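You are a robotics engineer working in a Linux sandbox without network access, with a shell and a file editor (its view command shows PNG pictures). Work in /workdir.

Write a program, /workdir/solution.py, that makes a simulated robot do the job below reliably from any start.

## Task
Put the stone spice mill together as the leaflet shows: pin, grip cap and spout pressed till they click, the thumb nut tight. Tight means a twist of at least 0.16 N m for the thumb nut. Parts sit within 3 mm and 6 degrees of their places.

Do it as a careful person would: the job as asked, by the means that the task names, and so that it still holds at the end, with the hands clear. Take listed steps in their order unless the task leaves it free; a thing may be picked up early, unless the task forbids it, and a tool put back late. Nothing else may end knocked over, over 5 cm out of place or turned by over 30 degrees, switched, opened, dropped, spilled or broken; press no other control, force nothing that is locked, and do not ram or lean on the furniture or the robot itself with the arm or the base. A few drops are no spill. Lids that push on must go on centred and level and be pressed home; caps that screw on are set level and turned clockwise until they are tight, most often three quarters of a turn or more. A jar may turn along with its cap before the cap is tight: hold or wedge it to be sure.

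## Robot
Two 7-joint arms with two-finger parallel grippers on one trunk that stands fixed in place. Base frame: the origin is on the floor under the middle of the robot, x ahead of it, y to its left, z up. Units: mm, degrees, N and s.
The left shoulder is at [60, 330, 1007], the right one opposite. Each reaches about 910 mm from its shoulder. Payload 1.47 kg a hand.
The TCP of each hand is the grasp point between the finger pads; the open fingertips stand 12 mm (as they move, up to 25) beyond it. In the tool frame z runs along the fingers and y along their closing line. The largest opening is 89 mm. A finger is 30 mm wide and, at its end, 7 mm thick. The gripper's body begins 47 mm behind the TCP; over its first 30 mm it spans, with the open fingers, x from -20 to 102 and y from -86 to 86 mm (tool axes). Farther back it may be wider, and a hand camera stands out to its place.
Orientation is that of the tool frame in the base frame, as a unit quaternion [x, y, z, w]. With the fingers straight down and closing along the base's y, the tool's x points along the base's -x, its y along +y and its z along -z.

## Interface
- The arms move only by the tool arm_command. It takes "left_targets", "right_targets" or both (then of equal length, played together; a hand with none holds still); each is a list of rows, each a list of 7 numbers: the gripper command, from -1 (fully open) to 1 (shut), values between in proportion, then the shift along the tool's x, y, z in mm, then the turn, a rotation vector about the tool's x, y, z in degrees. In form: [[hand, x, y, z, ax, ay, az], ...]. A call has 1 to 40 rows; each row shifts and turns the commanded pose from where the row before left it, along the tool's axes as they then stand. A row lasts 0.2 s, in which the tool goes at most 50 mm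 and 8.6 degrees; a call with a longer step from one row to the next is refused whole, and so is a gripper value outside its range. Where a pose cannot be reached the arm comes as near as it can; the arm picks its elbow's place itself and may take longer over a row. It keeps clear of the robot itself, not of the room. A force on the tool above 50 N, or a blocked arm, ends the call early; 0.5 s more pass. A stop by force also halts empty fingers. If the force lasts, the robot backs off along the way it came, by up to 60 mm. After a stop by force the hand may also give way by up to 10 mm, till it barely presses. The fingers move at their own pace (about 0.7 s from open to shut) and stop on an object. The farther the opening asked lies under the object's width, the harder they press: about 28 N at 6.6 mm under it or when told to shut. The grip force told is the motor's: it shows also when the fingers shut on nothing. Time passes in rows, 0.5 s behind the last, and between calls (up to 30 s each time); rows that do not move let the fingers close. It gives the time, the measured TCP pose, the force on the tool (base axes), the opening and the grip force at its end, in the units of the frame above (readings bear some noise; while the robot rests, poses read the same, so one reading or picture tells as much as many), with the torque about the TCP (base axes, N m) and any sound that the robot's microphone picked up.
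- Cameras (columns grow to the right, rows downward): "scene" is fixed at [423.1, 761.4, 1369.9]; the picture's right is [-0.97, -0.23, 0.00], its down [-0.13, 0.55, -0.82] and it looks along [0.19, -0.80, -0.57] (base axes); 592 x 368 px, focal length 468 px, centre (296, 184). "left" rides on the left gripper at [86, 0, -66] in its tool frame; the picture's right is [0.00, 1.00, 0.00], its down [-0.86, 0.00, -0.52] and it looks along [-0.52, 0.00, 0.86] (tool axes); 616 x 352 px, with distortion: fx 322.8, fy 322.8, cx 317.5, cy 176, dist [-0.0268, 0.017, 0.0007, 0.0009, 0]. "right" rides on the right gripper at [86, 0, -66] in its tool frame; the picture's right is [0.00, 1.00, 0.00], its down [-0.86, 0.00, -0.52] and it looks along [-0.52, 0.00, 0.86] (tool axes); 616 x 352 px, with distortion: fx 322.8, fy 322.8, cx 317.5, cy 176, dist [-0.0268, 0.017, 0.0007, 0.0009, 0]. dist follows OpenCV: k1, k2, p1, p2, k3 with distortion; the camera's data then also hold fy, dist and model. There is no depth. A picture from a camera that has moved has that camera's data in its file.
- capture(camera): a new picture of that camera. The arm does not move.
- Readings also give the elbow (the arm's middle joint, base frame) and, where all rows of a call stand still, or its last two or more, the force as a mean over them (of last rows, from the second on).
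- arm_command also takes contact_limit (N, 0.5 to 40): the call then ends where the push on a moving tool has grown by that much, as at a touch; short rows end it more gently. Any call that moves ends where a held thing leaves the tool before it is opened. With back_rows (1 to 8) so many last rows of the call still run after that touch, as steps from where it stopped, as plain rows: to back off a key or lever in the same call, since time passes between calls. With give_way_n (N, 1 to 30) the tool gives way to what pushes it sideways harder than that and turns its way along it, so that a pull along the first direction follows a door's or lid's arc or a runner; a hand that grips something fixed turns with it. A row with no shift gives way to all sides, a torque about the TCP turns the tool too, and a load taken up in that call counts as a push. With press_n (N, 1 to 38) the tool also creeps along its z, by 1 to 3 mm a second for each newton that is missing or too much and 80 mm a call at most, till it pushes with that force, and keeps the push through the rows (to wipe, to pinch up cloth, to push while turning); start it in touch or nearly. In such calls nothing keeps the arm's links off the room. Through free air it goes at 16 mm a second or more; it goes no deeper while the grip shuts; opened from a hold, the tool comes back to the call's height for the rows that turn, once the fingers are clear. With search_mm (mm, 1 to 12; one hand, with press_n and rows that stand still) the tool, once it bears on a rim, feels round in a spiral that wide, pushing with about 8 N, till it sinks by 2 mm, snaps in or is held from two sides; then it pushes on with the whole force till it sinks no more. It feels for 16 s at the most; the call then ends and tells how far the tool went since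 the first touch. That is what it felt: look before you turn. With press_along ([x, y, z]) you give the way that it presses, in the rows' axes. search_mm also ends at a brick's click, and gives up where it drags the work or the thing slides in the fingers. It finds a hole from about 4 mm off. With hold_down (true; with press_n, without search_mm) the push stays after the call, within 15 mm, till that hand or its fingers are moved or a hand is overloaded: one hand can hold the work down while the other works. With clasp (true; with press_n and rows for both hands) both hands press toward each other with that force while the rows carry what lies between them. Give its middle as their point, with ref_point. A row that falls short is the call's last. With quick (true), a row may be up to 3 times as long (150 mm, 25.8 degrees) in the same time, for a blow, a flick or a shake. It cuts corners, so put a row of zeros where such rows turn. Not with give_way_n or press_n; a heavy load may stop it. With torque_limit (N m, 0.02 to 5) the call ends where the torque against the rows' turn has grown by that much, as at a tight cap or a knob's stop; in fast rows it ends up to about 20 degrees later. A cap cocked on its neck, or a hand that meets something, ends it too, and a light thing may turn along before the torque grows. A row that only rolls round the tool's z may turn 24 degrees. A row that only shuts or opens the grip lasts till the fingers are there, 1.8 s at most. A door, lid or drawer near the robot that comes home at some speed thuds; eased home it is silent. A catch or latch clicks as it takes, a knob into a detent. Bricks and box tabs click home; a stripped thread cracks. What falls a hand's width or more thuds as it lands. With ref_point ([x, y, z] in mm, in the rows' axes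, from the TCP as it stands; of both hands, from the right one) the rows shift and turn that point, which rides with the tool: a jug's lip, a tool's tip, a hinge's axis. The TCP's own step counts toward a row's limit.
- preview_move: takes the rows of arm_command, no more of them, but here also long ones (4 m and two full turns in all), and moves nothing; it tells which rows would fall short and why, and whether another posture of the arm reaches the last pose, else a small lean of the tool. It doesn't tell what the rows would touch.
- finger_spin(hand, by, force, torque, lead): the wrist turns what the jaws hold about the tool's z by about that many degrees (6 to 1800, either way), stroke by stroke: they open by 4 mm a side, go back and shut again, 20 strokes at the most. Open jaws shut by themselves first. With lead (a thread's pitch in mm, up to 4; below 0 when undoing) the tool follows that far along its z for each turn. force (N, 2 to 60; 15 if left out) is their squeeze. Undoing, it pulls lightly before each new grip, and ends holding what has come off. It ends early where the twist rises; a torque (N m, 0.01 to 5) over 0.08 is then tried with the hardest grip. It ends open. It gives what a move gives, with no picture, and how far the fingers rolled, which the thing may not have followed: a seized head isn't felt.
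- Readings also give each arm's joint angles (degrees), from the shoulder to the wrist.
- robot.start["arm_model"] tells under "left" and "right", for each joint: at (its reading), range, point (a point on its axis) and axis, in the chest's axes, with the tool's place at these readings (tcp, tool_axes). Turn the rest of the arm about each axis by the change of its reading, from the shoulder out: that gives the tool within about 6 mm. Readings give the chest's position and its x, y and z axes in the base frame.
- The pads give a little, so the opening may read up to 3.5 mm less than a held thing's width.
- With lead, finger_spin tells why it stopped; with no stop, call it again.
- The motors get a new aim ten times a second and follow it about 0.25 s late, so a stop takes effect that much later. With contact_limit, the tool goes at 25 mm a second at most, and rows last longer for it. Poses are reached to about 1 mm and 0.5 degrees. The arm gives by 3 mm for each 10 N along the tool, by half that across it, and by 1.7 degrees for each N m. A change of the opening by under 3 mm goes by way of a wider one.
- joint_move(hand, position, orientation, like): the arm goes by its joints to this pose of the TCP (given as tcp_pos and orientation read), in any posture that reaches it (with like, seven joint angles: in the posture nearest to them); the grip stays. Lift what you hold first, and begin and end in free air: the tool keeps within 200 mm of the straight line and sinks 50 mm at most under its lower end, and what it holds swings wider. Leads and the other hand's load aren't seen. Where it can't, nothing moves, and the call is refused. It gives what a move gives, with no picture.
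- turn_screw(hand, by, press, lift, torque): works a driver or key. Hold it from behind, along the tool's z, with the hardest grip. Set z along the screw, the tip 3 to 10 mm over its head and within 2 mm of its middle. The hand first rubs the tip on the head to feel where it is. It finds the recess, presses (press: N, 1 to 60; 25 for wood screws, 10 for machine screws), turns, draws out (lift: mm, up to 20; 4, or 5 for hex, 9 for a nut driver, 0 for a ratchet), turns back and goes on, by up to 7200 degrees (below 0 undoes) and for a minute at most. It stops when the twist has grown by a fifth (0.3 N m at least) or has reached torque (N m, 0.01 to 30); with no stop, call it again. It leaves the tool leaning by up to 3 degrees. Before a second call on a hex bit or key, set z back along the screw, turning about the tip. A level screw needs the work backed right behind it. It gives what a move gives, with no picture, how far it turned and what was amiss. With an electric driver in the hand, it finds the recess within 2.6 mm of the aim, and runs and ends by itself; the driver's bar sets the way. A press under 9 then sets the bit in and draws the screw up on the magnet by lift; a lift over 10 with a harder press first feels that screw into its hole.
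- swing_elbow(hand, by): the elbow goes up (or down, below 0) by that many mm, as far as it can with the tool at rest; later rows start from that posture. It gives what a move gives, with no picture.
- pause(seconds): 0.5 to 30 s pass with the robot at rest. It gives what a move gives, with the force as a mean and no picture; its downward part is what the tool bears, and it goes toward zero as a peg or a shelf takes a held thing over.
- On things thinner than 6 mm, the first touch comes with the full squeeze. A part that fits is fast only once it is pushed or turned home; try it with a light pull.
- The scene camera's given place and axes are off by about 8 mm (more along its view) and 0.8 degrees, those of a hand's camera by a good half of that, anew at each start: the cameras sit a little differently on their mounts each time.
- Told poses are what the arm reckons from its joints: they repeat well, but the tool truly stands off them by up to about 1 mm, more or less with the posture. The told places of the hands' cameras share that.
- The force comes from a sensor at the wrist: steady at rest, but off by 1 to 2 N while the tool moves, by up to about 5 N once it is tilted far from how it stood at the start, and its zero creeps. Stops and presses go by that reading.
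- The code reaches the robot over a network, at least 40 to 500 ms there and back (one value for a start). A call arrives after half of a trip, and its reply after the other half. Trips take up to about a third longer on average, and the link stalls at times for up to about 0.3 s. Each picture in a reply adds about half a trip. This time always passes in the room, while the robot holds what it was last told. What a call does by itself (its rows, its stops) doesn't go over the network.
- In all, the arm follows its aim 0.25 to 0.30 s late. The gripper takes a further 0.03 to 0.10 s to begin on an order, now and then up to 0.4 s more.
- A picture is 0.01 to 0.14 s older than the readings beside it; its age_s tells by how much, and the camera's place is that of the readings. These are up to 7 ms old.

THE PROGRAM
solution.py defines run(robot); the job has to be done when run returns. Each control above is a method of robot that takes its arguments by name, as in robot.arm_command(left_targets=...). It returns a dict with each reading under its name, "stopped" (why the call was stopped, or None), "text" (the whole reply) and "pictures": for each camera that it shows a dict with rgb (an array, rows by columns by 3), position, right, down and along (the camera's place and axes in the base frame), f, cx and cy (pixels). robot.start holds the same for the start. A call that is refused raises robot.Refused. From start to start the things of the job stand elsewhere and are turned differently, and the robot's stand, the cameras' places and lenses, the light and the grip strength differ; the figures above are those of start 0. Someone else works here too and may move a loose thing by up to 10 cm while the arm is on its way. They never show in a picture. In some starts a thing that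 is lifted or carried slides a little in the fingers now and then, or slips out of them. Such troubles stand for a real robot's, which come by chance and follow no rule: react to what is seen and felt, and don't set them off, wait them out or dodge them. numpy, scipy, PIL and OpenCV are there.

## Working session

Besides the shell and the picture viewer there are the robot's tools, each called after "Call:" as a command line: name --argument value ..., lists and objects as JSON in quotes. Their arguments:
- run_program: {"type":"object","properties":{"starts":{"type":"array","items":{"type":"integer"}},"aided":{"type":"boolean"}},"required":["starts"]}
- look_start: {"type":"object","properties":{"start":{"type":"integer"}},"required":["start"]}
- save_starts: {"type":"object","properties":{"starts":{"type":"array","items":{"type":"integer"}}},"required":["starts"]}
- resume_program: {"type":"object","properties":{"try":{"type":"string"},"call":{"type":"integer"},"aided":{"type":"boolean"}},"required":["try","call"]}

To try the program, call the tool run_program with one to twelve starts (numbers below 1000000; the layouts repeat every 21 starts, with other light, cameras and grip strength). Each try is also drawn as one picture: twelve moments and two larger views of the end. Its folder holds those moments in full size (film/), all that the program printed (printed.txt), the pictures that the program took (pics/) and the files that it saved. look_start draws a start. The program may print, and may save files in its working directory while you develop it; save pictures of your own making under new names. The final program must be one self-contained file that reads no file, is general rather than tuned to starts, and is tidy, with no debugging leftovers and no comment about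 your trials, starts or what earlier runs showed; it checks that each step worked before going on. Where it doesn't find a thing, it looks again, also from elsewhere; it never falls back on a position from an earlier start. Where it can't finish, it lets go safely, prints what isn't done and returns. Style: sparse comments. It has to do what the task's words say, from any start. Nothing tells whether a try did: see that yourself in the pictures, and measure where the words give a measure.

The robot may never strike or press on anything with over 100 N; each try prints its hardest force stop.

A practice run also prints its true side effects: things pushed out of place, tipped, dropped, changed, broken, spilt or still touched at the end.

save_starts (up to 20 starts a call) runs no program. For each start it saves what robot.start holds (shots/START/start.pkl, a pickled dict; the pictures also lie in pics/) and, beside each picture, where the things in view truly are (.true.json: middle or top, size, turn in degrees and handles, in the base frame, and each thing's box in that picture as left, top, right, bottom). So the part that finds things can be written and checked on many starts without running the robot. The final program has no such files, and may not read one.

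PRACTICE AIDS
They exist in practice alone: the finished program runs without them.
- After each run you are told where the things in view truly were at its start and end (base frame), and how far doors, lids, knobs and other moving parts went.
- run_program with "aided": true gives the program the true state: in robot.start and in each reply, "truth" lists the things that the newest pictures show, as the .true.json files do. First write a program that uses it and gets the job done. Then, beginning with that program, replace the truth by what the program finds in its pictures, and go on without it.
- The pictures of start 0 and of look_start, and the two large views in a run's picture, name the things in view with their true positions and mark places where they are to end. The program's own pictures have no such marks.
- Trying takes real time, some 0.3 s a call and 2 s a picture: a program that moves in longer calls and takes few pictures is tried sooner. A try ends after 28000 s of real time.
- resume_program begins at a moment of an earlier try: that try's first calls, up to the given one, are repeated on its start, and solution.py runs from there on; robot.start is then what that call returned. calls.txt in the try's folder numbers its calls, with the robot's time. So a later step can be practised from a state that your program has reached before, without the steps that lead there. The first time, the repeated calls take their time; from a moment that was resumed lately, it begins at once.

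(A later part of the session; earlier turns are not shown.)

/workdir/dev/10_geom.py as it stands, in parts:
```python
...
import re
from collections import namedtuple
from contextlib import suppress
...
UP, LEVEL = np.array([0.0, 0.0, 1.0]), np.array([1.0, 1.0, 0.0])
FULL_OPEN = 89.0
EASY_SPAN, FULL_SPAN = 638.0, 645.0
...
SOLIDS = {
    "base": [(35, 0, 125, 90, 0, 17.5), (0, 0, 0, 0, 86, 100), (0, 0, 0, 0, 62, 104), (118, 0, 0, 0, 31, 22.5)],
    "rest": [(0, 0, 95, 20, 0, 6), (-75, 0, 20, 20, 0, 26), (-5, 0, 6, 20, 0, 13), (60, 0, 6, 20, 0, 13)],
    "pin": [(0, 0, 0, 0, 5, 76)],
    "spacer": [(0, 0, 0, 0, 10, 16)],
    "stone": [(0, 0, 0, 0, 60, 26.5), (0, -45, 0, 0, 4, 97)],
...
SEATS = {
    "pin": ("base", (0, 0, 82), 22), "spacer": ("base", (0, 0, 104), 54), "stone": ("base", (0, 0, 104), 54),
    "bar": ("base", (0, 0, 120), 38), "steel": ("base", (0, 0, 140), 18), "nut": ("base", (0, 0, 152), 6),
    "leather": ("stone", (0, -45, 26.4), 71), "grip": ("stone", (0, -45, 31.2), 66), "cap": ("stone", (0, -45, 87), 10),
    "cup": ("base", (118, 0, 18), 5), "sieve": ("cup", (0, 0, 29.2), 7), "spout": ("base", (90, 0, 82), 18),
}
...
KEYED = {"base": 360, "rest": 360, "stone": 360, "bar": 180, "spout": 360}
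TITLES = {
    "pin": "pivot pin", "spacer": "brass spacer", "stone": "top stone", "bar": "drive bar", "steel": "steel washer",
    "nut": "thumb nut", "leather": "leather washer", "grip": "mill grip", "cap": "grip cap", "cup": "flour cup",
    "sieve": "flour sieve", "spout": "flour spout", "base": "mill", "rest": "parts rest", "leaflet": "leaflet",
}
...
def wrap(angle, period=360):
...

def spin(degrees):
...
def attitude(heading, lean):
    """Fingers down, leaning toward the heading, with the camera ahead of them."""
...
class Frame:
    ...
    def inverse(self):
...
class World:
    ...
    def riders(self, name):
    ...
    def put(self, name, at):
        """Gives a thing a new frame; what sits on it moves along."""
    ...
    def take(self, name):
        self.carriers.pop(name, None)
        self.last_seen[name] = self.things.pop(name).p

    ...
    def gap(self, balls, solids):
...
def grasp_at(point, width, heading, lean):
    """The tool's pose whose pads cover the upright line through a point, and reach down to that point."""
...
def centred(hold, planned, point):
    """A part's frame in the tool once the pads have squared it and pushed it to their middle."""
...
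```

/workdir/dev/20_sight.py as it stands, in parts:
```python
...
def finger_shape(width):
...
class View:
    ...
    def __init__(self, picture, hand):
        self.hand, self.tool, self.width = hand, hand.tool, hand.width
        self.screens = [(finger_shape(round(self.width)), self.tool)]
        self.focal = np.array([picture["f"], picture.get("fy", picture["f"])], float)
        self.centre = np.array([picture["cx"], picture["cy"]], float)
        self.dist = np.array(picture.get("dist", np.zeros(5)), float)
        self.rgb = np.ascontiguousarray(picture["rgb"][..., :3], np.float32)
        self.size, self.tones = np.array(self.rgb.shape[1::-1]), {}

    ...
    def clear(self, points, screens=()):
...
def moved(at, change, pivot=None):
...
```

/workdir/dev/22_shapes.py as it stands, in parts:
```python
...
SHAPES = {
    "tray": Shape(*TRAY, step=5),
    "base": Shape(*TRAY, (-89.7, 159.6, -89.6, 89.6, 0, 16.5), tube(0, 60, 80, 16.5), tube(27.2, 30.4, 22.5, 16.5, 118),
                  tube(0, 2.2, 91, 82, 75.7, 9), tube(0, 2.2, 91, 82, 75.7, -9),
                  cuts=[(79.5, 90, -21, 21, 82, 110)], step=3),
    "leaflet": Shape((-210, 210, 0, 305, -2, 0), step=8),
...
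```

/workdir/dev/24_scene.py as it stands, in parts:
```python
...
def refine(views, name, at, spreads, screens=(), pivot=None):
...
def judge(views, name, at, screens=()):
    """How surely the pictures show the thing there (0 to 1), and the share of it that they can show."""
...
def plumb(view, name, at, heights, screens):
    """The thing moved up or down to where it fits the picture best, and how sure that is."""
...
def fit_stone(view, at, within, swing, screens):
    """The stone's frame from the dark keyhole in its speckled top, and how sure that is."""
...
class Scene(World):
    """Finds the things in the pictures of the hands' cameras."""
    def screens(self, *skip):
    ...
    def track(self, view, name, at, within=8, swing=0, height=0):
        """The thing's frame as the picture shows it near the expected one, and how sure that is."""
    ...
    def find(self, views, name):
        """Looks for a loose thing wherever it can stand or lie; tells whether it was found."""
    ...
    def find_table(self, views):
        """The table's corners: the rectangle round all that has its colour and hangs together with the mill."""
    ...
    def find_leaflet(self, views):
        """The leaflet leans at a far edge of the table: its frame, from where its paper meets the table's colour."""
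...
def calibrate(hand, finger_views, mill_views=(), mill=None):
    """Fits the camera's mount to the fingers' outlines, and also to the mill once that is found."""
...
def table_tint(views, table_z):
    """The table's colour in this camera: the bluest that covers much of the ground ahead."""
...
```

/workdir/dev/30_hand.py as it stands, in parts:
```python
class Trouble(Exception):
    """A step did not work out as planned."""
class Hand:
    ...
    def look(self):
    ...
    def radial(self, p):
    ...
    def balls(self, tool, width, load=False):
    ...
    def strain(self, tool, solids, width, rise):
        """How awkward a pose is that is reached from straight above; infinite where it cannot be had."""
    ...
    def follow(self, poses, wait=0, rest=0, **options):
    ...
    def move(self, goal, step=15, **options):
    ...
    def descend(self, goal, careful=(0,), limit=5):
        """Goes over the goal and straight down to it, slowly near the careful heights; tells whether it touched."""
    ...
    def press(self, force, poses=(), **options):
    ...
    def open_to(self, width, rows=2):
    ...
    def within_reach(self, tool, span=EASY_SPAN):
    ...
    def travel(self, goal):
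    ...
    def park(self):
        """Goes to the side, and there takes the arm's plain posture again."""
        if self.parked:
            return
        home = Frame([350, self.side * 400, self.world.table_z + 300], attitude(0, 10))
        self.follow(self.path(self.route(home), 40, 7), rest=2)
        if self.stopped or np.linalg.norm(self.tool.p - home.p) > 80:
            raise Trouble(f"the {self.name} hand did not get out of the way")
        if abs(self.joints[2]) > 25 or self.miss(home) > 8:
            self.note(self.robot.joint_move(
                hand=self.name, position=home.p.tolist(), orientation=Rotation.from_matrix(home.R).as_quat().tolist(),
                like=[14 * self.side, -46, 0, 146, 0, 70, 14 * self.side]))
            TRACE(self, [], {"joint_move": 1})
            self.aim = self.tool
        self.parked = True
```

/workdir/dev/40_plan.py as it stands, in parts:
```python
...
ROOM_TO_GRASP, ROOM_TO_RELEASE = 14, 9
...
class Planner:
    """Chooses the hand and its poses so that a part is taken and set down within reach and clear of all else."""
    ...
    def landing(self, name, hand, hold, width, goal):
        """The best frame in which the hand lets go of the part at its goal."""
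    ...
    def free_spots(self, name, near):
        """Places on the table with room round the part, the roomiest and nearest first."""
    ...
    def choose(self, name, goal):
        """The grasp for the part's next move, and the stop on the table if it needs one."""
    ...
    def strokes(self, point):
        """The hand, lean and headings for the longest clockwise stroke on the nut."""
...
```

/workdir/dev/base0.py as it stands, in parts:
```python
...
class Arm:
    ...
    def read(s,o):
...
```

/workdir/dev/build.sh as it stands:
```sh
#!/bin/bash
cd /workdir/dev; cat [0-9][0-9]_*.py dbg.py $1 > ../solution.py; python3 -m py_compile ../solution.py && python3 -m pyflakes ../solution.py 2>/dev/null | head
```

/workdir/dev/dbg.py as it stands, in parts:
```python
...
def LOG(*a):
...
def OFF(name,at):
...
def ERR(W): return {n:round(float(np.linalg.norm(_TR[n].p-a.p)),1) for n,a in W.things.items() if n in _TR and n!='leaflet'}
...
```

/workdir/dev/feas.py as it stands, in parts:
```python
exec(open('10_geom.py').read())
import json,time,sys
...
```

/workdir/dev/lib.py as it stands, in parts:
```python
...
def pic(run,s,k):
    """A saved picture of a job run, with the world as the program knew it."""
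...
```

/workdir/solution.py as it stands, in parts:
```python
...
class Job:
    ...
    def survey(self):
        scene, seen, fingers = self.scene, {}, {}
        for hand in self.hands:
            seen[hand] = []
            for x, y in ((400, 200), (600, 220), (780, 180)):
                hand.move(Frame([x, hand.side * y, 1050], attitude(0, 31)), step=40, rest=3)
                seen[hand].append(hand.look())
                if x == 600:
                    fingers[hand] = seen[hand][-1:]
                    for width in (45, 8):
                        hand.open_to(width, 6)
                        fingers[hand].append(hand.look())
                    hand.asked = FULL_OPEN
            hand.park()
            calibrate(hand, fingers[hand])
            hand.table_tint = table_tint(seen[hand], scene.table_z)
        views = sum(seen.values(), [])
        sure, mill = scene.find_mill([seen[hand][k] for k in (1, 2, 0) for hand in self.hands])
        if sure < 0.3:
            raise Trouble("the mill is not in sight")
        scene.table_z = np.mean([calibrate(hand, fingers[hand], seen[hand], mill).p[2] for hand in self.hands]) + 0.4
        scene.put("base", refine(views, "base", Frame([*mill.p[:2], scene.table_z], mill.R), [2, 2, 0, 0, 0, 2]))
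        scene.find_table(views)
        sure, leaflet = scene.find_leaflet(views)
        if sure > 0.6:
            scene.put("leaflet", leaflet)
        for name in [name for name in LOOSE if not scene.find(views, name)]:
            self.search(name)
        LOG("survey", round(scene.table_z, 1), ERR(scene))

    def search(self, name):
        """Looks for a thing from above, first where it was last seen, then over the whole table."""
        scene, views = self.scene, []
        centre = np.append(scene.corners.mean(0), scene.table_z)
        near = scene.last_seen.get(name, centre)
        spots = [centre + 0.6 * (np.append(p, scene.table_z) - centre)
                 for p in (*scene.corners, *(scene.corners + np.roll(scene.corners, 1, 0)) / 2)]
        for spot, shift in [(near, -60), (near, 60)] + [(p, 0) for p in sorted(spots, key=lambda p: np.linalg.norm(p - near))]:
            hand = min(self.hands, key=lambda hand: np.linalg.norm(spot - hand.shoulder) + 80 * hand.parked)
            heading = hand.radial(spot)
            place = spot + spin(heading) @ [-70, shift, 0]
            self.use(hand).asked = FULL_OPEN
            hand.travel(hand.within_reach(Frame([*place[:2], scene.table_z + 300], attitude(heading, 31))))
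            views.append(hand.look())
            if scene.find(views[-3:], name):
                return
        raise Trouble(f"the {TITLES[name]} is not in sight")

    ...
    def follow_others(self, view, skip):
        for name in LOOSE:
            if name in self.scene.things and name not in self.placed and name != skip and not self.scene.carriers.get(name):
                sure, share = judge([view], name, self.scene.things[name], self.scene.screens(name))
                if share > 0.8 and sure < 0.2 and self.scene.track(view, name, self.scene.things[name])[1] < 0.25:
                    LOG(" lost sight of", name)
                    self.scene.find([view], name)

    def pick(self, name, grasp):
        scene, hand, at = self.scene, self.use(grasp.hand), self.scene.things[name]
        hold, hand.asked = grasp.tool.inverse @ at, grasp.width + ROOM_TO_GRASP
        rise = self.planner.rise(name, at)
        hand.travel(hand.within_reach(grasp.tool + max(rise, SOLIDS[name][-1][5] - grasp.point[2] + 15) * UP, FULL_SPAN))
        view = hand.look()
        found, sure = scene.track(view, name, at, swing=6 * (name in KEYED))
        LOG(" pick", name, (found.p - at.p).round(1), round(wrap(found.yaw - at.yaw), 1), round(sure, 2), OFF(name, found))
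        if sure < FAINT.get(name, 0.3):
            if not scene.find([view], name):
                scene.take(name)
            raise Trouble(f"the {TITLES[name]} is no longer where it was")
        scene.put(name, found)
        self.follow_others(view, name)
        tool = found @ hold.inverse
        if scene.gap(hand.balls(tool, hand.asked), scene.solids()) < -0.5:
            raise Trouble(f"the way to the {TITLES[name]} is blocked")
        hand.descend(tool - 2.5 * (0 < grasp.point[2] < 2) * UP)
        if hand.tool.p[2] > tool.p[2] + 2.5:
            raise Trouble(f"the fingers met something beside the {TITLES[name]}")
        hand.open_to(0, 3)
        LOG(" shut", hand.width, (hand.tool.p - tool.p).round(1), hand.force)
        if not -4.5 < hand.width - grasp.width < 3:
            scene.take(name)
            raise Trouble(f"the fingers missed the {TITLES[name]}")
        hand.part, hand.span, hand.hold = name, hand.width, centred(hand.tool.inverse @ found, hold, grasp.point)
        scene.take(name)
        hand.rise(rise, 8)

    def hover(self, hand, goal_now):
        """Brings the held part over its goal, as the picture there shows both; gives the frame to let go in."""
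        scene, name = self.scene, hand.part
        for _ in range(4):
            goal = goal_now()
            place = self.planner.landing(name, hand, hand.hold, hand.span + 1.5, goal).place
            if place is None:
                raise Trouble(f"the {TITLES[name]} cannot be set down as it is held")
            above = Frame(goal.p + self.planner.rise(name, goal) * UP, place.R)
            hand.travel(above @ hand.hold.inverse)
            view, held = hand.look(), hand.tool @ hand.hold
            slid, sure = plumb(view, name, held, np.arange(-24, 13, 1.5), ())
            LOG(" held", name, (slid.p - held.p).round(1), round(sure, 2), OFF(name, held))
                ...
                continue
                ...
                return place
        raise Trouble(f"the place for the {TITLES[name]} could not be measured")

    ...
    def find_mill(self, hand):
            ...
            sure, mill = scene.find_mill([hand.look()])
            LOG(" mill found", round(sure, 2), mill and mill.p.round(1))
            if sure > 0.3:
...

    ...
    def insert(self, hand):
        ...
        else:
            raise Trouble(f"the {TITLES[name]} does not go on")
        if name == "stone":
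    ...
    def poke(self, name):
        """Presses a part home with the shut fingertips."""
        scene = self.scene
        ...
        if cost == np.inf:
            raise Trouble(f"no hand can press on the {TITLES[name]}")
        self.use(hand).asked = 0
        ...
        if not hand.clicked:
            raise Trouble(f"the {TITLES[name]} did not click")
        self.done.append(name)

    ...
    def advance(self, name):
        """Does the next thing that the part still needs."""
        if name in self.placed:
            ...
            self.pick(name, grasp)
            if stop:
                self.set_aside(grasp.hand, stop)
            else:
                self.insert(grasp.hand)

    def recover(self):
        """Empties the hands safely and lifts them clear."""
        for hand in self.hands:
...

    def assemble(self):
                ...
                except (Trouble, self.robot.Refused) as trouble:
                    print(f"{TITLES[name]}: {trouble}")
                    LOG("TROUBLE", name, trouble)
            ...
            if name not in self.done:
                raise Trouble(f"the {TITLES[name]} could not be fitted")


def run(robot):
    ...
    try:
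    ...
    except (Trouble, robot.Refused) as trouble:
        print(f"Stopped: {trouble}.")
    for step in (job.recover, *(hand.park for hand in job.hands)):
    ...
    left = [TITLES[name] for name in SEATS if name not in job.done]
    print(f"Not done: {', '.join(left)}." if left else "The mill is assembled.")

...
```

```bash
cd /workdir/dev; sed -i 's/like=\[14 \* self.side, -46, 0, 146, 0, 70, 14 \* self.side\]/like=[-14, -46, 0, 146, 0, 70, -14]/' 30_hand.py
cat > 50_job.py <<'EOF'


LOOSE = ("stone", "rest", "cup", "sieve", "spout", "bar", "grip", "cap", "nut", "spacer", "pin", "steel", "leather")
CLICKS = {"pin": (0, 0, 76), "cap": (0, 0, 19), "spout": (-8, 0, 3)}
FAINT = {"pin": 0.1, "steel": 0.15, "stone": 0.2}
TABLE_GUESS, NUT_TRAVEL, NUT_PITCH = 730.0, 7.5, 1.25
STONE_PLAY = np.array([1.1, 0.6, 3.5])


class Job:
    def __init__(self, robot):
        self.robot, self.scene = robot, Scene(TABLE_GUESS)
        self.hands = [Hand(robot, name, self.scene) for name in ("left", "right")]
        self.planner = Planner(self.scene, self.hands)
        self.placed, self.done = set(), set()

    def use(self, hand):
        for other in self.hands:
            if other is not hand or abs(hand.joints[2]) > 60:
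                other.park()
        return hand

    def lose(self, name):
        """Forgets where a thing is, and what was done with it."""
        for part in (name, *self.scene.riders(name)):
            self.scene.take(part)
            self.placed.discard(part)
            self.done.discard(part)
        raise Trouble(f"the {TITLES[name]} is not where it should be")

    def survey(self):
        scene, seen, fingers = self.scene, {}, {}
        for hand in self.hands:
            seen[hand] = []
            for x, y in ((400, 200), (600, 220), (780, 180)):
                hand.move(Frame([x, hand.side * y, 1050], attitude(0, 31)), step=40, rest=3)
                seen[hand].append(hand.look())
                if x == 600:
                    fingers[hand] = seen[hand][-1:]
                    for width in (45, 8):
                        hand.open_to(width, 6)
                        fingers[hand].append(hand.look())
                    hand.asked = FULL_OPEN
            hand.park()
            calibrate(hand, fingers[hand])
            hand.table_tint = table_tint(seen[hand], scene.table_z)
        views = sum(seen.values(), [])
        sure, mill = scene.find_mill([seen[hand][k] for k in (1, 2, 0) for hand in self.hands])
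        if sure < 0.3:
            raise Trouble("the mill is not in sight")
        scene.table_z = np.mean([calibrate(hand, fingers[hand], seen[hand], mill).p[2] for hand in self.hands]) + 0.4
        scene.put("base", refine(views, "base", Frame([*mill.p[:2], scene.table_z], mill.R), [2, 2, 0, 0, 0, 2]))
        scene.find_table(views)
        sure, leaflet = scene.find_leaflet(views)
        if sure > 0.6:
            scene.put("leaflet", leaflet)
        for name in [name for name in LOOSE if not scene.find(views, name)]:
            with suppress(Trouble):
                self.search(name)
        LOG("survey", round(scene.table_z, 1), ERR(scene))

    def search(self, name):
        """Looks for a thing from above, first where it was last seen, then over the whole table."""
        scene = self.scene
        centre = np.append(scene.corners.mean(0), scene.table_z)
        near = scene.last_seen.get(name, centre)
        spots = [centre + 0.6 * (np.append(p, scene.table_z) - centre)
                 for p in (*scene.corners, *(scene.corners + np.roll(scene.corners, 1, 0)) / 2)]
        for spot, shift in [(near, -60), (near, 60)] + [(p, 0) for p in sorted(spots, key=lambda p: np.linalg.norm(p - near))]:
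            hand = min(self.hands, key=lambda hand: np.linalg.norm(spot - hand.shoulder) + 80 * hand.parked)
            heading = hand.radial(spot)
            place = spot + spin(heading) @ [-70, shift, 0]
            self.use(hand).asked = FULL_OPEN
            hand.travel(hand.within_reach(Frame([*place[:2], scene.table_z + 300], attitude(heading, 31))))
            if scene.find([hand.look()], name):
                return
        raise Trouble(f"the {TITLES[name]} is not in sight")

    def follow_mill(self, view):
        """Measures the mill anew; tells whether it is still about where it was."""
        scene, before = self.scene, self.scene.things["base"]
        found, sure = scene.track(view, "base", Frame([*before.p[:2], scene.table_z], before.R), within=10, height=0.5)
        LOG(" mill", (found.p - before.p).round(1), round(wrap(found.yaw - before.yaw), 1), round(sure, 2), OFF("base", found))
        if sure > 0.35:
            scene.put("base", found)
        return sure > 0.35

    def find_mill(self, hand):
        scene = self.scene
        for back in (90, 160):
            heading = hand.radial(scene.things["base"].p)
            place = scene.things["base"].p - back * spin(heading)[:, 0] + 330 * UP
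            R = spin(heading - hand.tool.heading) @ hand.tool.R if hand.part else attitude(heading, 31)
            hand.travel(hand.within_reach(Frame(place, R)))
            sure, mill = scene.find_mill([hand.look()])
            LOG(" mill found", round(sure, 2), mill and (mill.p - scene.things["base"].p).round(1), mill and OFF("base", mill))
            if sure > 0.3:
                return scene.put("base", mill)
        raise Trouble("the mill is not in sight")

    def follow_seat(self, view, name):
        """Measures the mill and the part of it that the named one goes on."""
        scene = self.scene
        if not self.follow_mill(view):
            return False
        if name == "bar":
            self.stone_error(view)
        elif SEATS[name][0] == "stone":
            stone = scene.things["stone"]
            bar, sure = scene.track(view, "bar", scene.things["bar"], within=1, swing=9)
            slack = wrap(bar.yaw - stone.yaw, 180)
            LOG(" on bar", round(slack, 1), round(sure, 2), OFF("stone", stone))
            if sure > 0.25:
                scene.put("stone", stone @ Frame(R=spin(slack - np.clip(slack, -0.7, 0.7))))
                scene.things["bar"] = Frame(scene.things["bar"].p, bar.R)
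        elif name == "sieve":
            cup, sure = scene.track(view, "cup", scene.things["cup"], within=3)
            LOG(" on cup", (cup.p - scene.things["cup"].p).round(1), round(sure, 2), OFF("cup", cup))
            if sure > 0.3:
                scene.put("cup", cup)
        return True

    def follow_others(self, view, skip):
        for name in LOOSE:
            if name in self.scene.things and name not in self.placed and name != skip and not self.scene.carriers.get(name):
                sure, share = judge([view], name, self.scene.things[name], self.scene.screens(name))
                if share > 0.8 and sure < 0.2 and self.scene.track(view, name, self.scene.things[name])[1] < 0.25:
                    LOG(" lost sight of", name)
                    self.scene.find([view], name)

    def take_hold(self, name, grasp):
        scene, hand, at = self.scene, self.use(grasp.hand), self.scene.things[name]
        hold, hand.asked = grasp.tool.inverse @ at, grasp.width + ROOM_TO_GRASP
        height = max(self.planner.rise(name, at), SOLIDS[name][-1][5] - grasp.point[2] + 15)
        hand.travel(hand.within_reach(grasp.tool + height * UP, FULL_SPAN))
        view = hand.look()
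        found, sure = scene.track(view, name, at, swing=12 if name == "stone" else 6 * (name in KEYED))
        LOG(" pick", name, (found.p - at.p).round(1), round(wrap(found.yaw - at.yaw), 1), round(sure, 2), OFF(name, found))
        if sure < FAINT.get(name, 0.3):
            if name in self.placed or not scene.find([view], name):
                self.lose(name)
            raise Trouble(f"the {TITLES[name]} has been moved")
        scene.put(name, found)
        self.follow_others(view, name)
        tool = found @ hold.inverse
        if scene.gap(hand.balls(tool, hand.asked), scene.solids()) < -0.5:
            raise Trouble(f"the way to the {TITLES[name]} is blocked")
        hand.descend(tool - 2.5 * (0 < grasp.point[2] < 2) * UP)
        if hand.tool.p[2] > tool.p[2] + 2.5:
            raise Trouble(f"the fingers met something beside the {TITLES[name]}")
        hand.open_to(0, 3)
        LOG(" shut", hand.width, (hand.tool.p - tool.p).round(1), hand.force)
        if not -4.5 < hand.width - grasp.width < 3:
            self.lose(name)
        hand.part, hand.span, hand.hold = name, hand.width, centred(hand.tool.inverse @ found, hold, grasp.point)
        scene.take(name)
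        self.placed.discard(name)
        return hand

    def has_slid(self, hand, view):
        """Checks how the part sits in the fingers."""
        name, held = hand.part, hand.tool @ hand.hold
        found, sure = plumb(view, name, held, np.arange(-24, 13, 1.5), ())
        LOG(" held", name, (found.p - held.p).round(1), round(sure, 2), round(judge([view], name, held)[0], 2), OFF(name, held), XY(view, name, held))
        if name in (*FAINT, "leather") or abs(found.p[2] - held.p[2]) < 2.5 or sure < max(0.35, judge([view], name, held)[0] + 0.12):
            return False
        hand.hold = hand.tool.inverse @ refine([view], name, found, [0.5, 0.5, 2, 0.5, 0.5, name in KEYED])
        return True

    def hover(self, hand, stop=None):
        """Brings the held part over its seat or the stop, as the picture there shows both; gives the frame to let go in."""
        scene, name = self.scene, hand.part
        for _ in range(5):
            goal = stop or scene.seat(name)
            place = self.planner.landing(name, hand, hand.hold, hand.span + 1.5, goal).place
            if place is None:
                raise Trouble(f"the {TITLES[name]} cannot be set down as it is held")
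            hand.travel(Frame(goal.p + self.planner.rise(name, goal) * UP, place.R) @ hand.hold.inverse)
            view = hand.look()
            if self.has_slid(hand, view):
                continue
            if stop:
                return place
            if not self.follow_seat(view, name):
                self.find_mill(hand)
                continue
            place = scene.seat(name) @ goal.inverse @ place
            if np.linalg.norm((place.p - hand.tool @ hand.hold.p) * LEVEL) < 6:
                return place
        raise Trouble(f"the place for the {TITLES[name]} could not be measured")

    def release(self, hand, at, rise):
        name, hand.part = hand.part, None
        hand.asked = hand.span + 1.5 + ROOM_TO_RELEASE
        self.scene.put(name, at)
        hand.move(hand.within_reach(hand.aim + rise * UP, FULL_SPAN), 12, wait=2, rest=2)

    def set_aside(self, hand, stop):
        name, place = hand.part, self.hover(hand, stop)
        drop = place.p[2] - stop.p[2]
        hand.descend(place @ hand.hold.inverse - (0 if drop else 3) * UP, (3,))
        self.release(hand, Frame(stop.p, place.R), SOLIDS[name][-1][5] + 15)

    def lower(self, hand, place):
        """Takes the held part down to its place, feeling for the way where it bears; tells whether it got there."""
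        name, hand.clicked = hand.part, False
        drop, goal = place.p[2] - self.scene.seat(name).p[2], place @ hand.hold.inverse
        beyond, near = 0 if drop > 1 else 2.5, 5 if name in CLICKS else 2.5

        def short():
            return hand.tool.p[2] - goal.p[2]

        hand.descend(goal - beyond * UP, (beyond, SEATS[name][2] - drop + beyond))
        LOG(" down", name, (hand.tool.p - goal.p).round(1), hand.force, hand.clicked)
        if name == "stone":
            return short() < 30
        for _ in range(3):
            if short() < (near if name == "cap" else 2.5) or hand.clicked:
                break
            if name == "bar" and short() < 13:
                middle = Frame(hand.tool @ hand.hold.p)
                hand.press(4, [moved(hand.aim, [*1.2 * spin(a)[0], 0, 0, 2.5 * np.sin(np.radians(a / 2.5))], middle) for a in range(0, 901, 45)])
            else:
                hand.press(8, search_mm=4)
            LOG(" felt", (hand.tool.p - goal.p).round(1), hand.force, hand.clicked)
        for force in (12, 18) if name in CLICKS and short() < near else ():
            if not hand.clicked:
                hand.press(force)
                LOG(" pressed", force, (hand.tool.p - goal.p).round(1), hand.force, hand.clicked)
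        return hand.clicked or short() < near

    def insert(self, hand):
        scene, name = self.scene, hand.part
        for _ in range(2):
            place = self.hover(hand)
            if self.lower(hand, place):
                return self.leave(hand, Frame([*place.p[:2], scene.seat(name).p[2]], place.R))
            hand.rise(scene.seat(name).p[2] + SEATS[name][2] + 22 - (hand.tool @ hand.hold).p[2])
        if name == "bar":
            self.done.discard("stone")
        raise Trouble(f"the {TITLES[name]} does not go on")

    def leave(self, hand, at):
        """Lets go of a part on its seat, and looks whether it stays there."""
        scene, name = self.scene, hand.part
        if name == "stone":
            at = self.centre_stone(hand)
        self.release(hand, at, SEATS[name][2] + 25)
        scene.carriers[name] = "stone" if name == "bar" else SEATS[name][0]
        self.placed.add(name)
        view = hand.look()
        self.follow_mill(view)
        if name == "stone":
            fits = (abs(self.stone_error(view)) < STONE_PLAY).all()
        else:
            found, sure = plumb(view, name, scene.things[name], np.arange(-3, 4, 1.5), scene.screens(name))
            LOG(" placed", name, (found.p - scene.things[name].p).round(1), round(sure, 2), OFF(name, scene.things[name]))
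            fits = hand.clicked if name in CLICKS else name != "nut"
            if sure < FAINT.get(name, 0.2) and not hand.clicked:
                self.lose(name)
        if fits:
            self.done.add(name)

    def stone_error(self, view):
        """Measures the stone on the mill: how far it is off along its slot, across it, and in yaw."""
        scene = self.scene
        found, sure = scene.track(view, "stone", scene.things["stone"], within=4, swing=6)
        if sure > FAINT["stone"]:
            scene.put("stone", found)
        error = scene.seat("stone").inverse @ scene.things["stone"]
        LOG(" stone", error.p[:2].round(2), round(error.yaw, 1), round(sure, 2), OFF("stone", found))
        return np.append(error.p[:2], error.yaw)

    def centre_stone(self, hand):
        """Nudges the held stone until its eye is centred on the pin, as the drive bar needs it; gives its frame."""
        scene = self.scene
        for ease in np.linspace(0.5, 1, 9):
            view, held = hand.look(), hand.tool @ hand.hold
            scene.put("stone", Frame([*held.p[:2], scene.seat("stone").p[2]], spin(held.yaw)))
            view.screens.pop()
            self.follow_mill(view)
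            error, at = self.stone_error(view), scene.things.pop("stone")
            hand.hold = hand.tool.inverse @ at
            if (abs(error) < ease * STONE_PLAY).all() or ease == 1:
                return at
            seat = scene.seat("stone")
            goal = Frame(seat.p, at.R if abs(error[2]) < 1.5 else seat.R) @ hand.hold.inverse
            goal.p[2] = hand.aim.p[2]
            hand.follow([hand.aim + 3 * UP, goal + 3 * UP, goal + 3 * UP, goal + UP, goal], rest=1)

    def poke(self, name):
        """Presses a part home with the shut fingertips."""
        scene = self.scene
        point, solids = scene.things[name] @ CLICKS[name], scene.solids([name])
        poses = [(hand, grasp_at(point, 0, heading, lean), lean) for hand in self.hands for lean in (4, 8, 12, 18, 24)
                 for heading in (scene.things[name].yaw + np.arange(0, 360, 180 if name == "spout" else 15))]
        cost, hand, tool = min(((hand.strain(tool + (name == "spout") * 17 * UP, solids, 0, 30) + lean / 3, hand, tool) for hand, tool, lean in poses), key=first)
        if cost == np.inf:
            raise Trouble(f"no hand can press on the {TITLES[name]}")
        self.use(hand).asked = 0
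        hand.travel(tool + 40 * UP)
        before = scene.things[name]
        if not self.follow_seat(hand.look(), name):
            return self.find_mill(hand)
        tool, hand.clicked = scene.things[name] @ before.inverse @ tool, False
        hand.descend(tool - 2 * UP, (4,))
        for force in (15, 28):
            if not hand.clicked:
                hand.press(force)
                LOG(" poked", force, (hand.tool.p - tool.p).round(1), hand.force, hand.clicked)
        hand.rise(40)
        if not hand.clicked:
            raise Trouble(f"the {TITLES[name]} did not click")
        self.done.add(name)

    def screw(self):
        """Runs the nut down stroke by stroke, then tightens it till the twist rises at once, time after time."""
        scene = self.scene
        hand, lean, start, end = self.planner.strokes(scene.seat("nut").p + 5 * UP)
        LOG("strokes", hand.name, lean, round(start), round(end))

        def pose(angle, pitch=NUT_PITCH):
            return grasp_at(scene.seat("nut").p + (5 - angle * pitch / 360) * UP, 27, start - angle, lean)

        def angle():
            return (start - hand.tool.heading + 20) % 360 - 20

        self.use(hand).asked = 27 + ROOM_TO_RELEASE
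        hand.travel(pose(0) + 25 * UP)
        if not self.follow_mill(hand.look()):
            return self.find_mill(hand)
        hand.descend(pose(0))
        turned, stops, snug, stroke = 0, 0, False, start - end
        while stops < 6 and turned < 3600:
            if snug:
                hand.open_to(0, 4)
                while snug and stops < 6 and angle() < stroke - 16:
                    snug = hand.follow([pose(a) for a in np.arange(angle() + 4, stroke, 4)[:8]], torque_limit=0.28)
                    stops = snug * (stops + 1)
                    LOG(" tighten", snug, round(angle(), 1), hand.width, hand.force, hand.torque)
            else:
                hand.asked = 22.5
                snug = hand.follow([pose(a) for a in np.linspace(0, stroke, int(stroke / 8) + 2)], wait=2, torque_limit=0.15)
            turned += max(angle(), 40)
            LOG(" stroke", round(turned), snug, hand.width, hand.force, hand.torque)
            if hand.width < 20:
                self.lose("nut")
            if stops < 6:
                hand.asked = 27 + ROOM_TO_RELEASE
                hand.follow([pose(a, 0) for a in np.linspace(angle(), 0, int(abs(angle()) / 20) + 2)], wait=2, rest=1, quick=True)
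        fast = stops == 6 and hand.follow([hand.aim + height * UP for height in (1, 2, 3, 4)], contact_limit=4)
        hand.asked = 27 + ROOM_TO_RELEASE
        hand.move(hand.aim + 35 * UP, wait=2, rest=2)
        LOG(" fast", fast, hand.look() and OFF("nut", scene.seat("nut")))
        if not fast:
            raise Trouble("the thumb nut does not come tight")
        scene.put("nut", scene.seat("nut") - NUT_TRAVEL * UP)
        self.done.add("nut")

    def advance(self, name):
        """Does the next thing that the part still needs."""
        scene = self.scene
        if name not in scene.things:
            self.search(name)
        elif name not in self.placed:
            rise = self.planner.rise(name, scene.things[name])
            grasp, stop = self.planner.choose(name, scene.seat(name))
            hand = self.take_hold(name, grasp)
            hand.rise(rise, 8)
            if stop:
                self.set_aside(hand, stop)
            else:
                self.insert(hand)
        elif name == "stone":
            grasps = self.planner.grasps(name, scene.things[name])
            if not grasps:
                raise Trouble("no hand can centre the top stone")
            self.leave(self.take_hold(name, grasps[0]), None)
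        elif name == "nut":
            self.screw()
        else:
            self.poke(name)

    def recover(self):
        """Empties the hands safely and lifts them clear."""
        for hand in self.hands:
            if hand.parked:
                continue
            if not hand.part and hand.asked < hand.width:
                hand.open_to(min(hand.width + ROOM_TO_RELEASE, FULL_OPEN))
            hand.rise(np.clip(self.scene.table_z + 260 - hand.tool.p[2], 0, 90))
            for spot in self.planner.free_spots(hand.part, hand.tool.p)[:6] if hand.part else ():
                for yaw in range(0, KEYED.get(hand.part, 1), 30):
                    stop = Frame(spot, spin((hand.tool @ hand.hold).yaw + yaw))
                    if hand.part and self.planner.landing(hand.part, hand, hand.hold, hand.span + 1.5, stop).cost < 25:
                        self.set_aside(hand, stop)
            if hand.part:
                raise Trouble(f"there is no room to put the {TITLES[hand.part]} down")

    def assemble(self):
        moves, shaken = Counter(), False
        while name := next((name for name in SEATS if name not in self.done), None):
            moves[name] += 1
            if moves[name] > 10:
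                raise Trouble(f"the {TITLES[name]} could not be fitted")
            try:
                if shaken:
                    self.recover()
                shaken = False
                self.advance(name)
            except (Trouble, self.robot.Refused) as trouble:
                print(f"{TITLES[name]}: {trouble}")
                LOG("TROUBLE", name, trouble, WHERE(self, name))
                shaken = True


def run(robot):
    job = Job(robot)
    try:
        job.survey()
        job.assemble()
    except Exception as trouble:
        print(f"Stopped: {trouble}.")
        LOG("STOPPED", __import__("traceback").format_exc()[-900:])
    with suppress(Trouble, robot.Refused):
        job.recover()
    for hand in job.hands:
        with suppress(Trouble, robot.Refused):
            hand.park()
    left = [TITLES[name] for name in SEATS if name not in job.done]
    print(f"Not done: {', '.join(left)}." if left else "The mill is assembled.")
EOF
python3 - <<'EOF'
def sub(f,a,b,n=1):
    s=open(f).read(); assert s.count(a)>=1,(f,a); open(f,'w').write(s.replace(a,b,n))
sub('10_geom.py','from collections import namedtuple','from collections import Counter, namedtuple')
sub('10_geom.py','''        self.last_seen[name] = self.things.pop(name).p''','''        self.last_seen[name] = self.things.pop(name).p''')
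sub('20_sight.py','''        self.screens = [(finger_shape(round(self.width)), self.tool)]
''','''        self.screens = [(finger_shape(round(self.width)), self.tool)]
        self.held = hand.part and (SHAPES[hand.part], self.tool @ hand.hold)
''')
sub('50_job.py','''            view.screens.pop()
''','')
sub('50_job.py','''            if stop:
                return place
''','''            if stop:
                return place
            view.screens.append((SHAPES[name], hand.tool @ hand.hold))
''')
sub('20_sight.py','''        self.held = hand.part and (SHAPES[hand.part], self.tool @ hand.hold)
''','')
EOF
cat >> dbg.py <<'EOF'
def XY(view,name,held):
    if name=='stone': f,q=fit_stone(view,held,4,6,())
    else: f=refine([view],name,held,[1.5,1.5,0,0,0,2*(name in KEYED)]); q=judge([view],name,f)[0]
    return f'xy{(f.p-held.p)[:2].round(1)} {q:.2f}'
def WHERE(job,name): return ''
EOF
./build.sh; grep -n "import" 10_geom.py; python3 -V
```

```text
2:import re
3:from collections import Counter, namedtuple
4:from contextlib import suppress
5:from functools import cached_property, lru_cache
6:from itertools import combinations, product
7:from operator import itemgetter
9:import cv2
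10:import numpy as np
11:from scipy.spatial.transform import Rotation
Python 3.13.15
```

```bash
cd /workdir/dev; export OMP_NUM_THREADS=1
python3 - <<'EOF'
def sub(f,a,b,n=1):
    s=open(f).read(); assert s.count(a)>=1,(f,a); open(f,'w').write(s.replace(a,b,n))
sub('50_job.py','''        scene = self.scene
        for ease in''','''        scene, floor = self.scene, hand.aim.p[2] - 1
        for ease in''')
sub('50_job.py','goal.p[2] = hand.aim.p[2]','goal.p[2] = floor')
EOF
cat > t19.py <<'EOF'
from lib import *
for s in (0,5,9,19):
    L=[l.split() for l in open(f'../runs/012_start{s}/log.txt')]
    ks=sorted({int(l[2][1:]) for l in L if l[3:5] in (['pick','stone'],['placed','stone'],['held','bar']) or l[3]=='centre'})[:5]
    for k in ks:
        v,W=pic(12,s,k); t0=time.time()
        if v.held and v.held[0]!='stone': v.screens.append((SHAPES[v.held[0]],v.held[1]))
        at=W.things.get('stone') or v.held[1]
        f,q=W.track(v,'stone',at,8,12); t=v.truth['stone']
        print(s,k,(t.inverse@f).p,round(wrap(f.yaw-t.yaw),1),round(q,2),f'{time.time()-t0:.1f}s')
EOF
python3 t19.py; ./build.sh
```

```text
0 16 [-0.72  0.9  -0.3 ] 0.1 0.76 0.1s
0 18 [-0.14 -0.17  0.43] -0.0 0.78 0.1s
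0 19 [-0.17 -0.34  0.78] -0.2 0.77 0.1s
0 20 [-0.44  0.2   0.33] -0.3 0.79 0.1s
0 24 [-0.46 -0.26  0.51] 0.4 0.66 0.1s
5 17 [-0.44  0.45 -0.87] -0.2 0.75 0.1s
5 19 [ 0.2   0.81 -0.6 ] -0.3 0.77 0.1s
5 20 [0.52 0.   0.32] -0.3 0.77 0.1s
5 21 [-0.27  0.47 -0.42] -0.1 0.79 0.1s
5 22 [-0.11  0.46 -0.15] -0.2 0.78 0.1s
9 16 [0.57 0.94 0.04] -0.1 0.78 0.1s
9 18 [ 0.29 -0.2   0.4 ] 0.0 0.79 0.1s
9 19 [ 0.4  -0.3   0.72] 0.0 0.78 0.1s
9 20 [-0.24 -0.94  0.42] 0.2 0.78 0.1s
9 21 [-0.07  0.75  0.24] -0.0 0.8 0.1s
19 17 [ 1.59 -0.17  0.55] -0.1 0.76 0.1s
19 19 [ 2.7  -1.27  0.83] -0.3 0.73 0.1s
19 20 [ 0.97 -1.   -0.89] -0.2 0.77 0.1s
19 21 [ 1.21 -0.37 -0.83] 0.1 0.77 0.1s
19 22 [ 0.43 -0.37 -1.13] 0.3 0.78 0.1s
```

```bash
cd /workdir/dev; sed -i 's/"stone": 0.2}/"stone": 0.35}/' 50_job.py; ./build.sh
```

```text
(no output)
```

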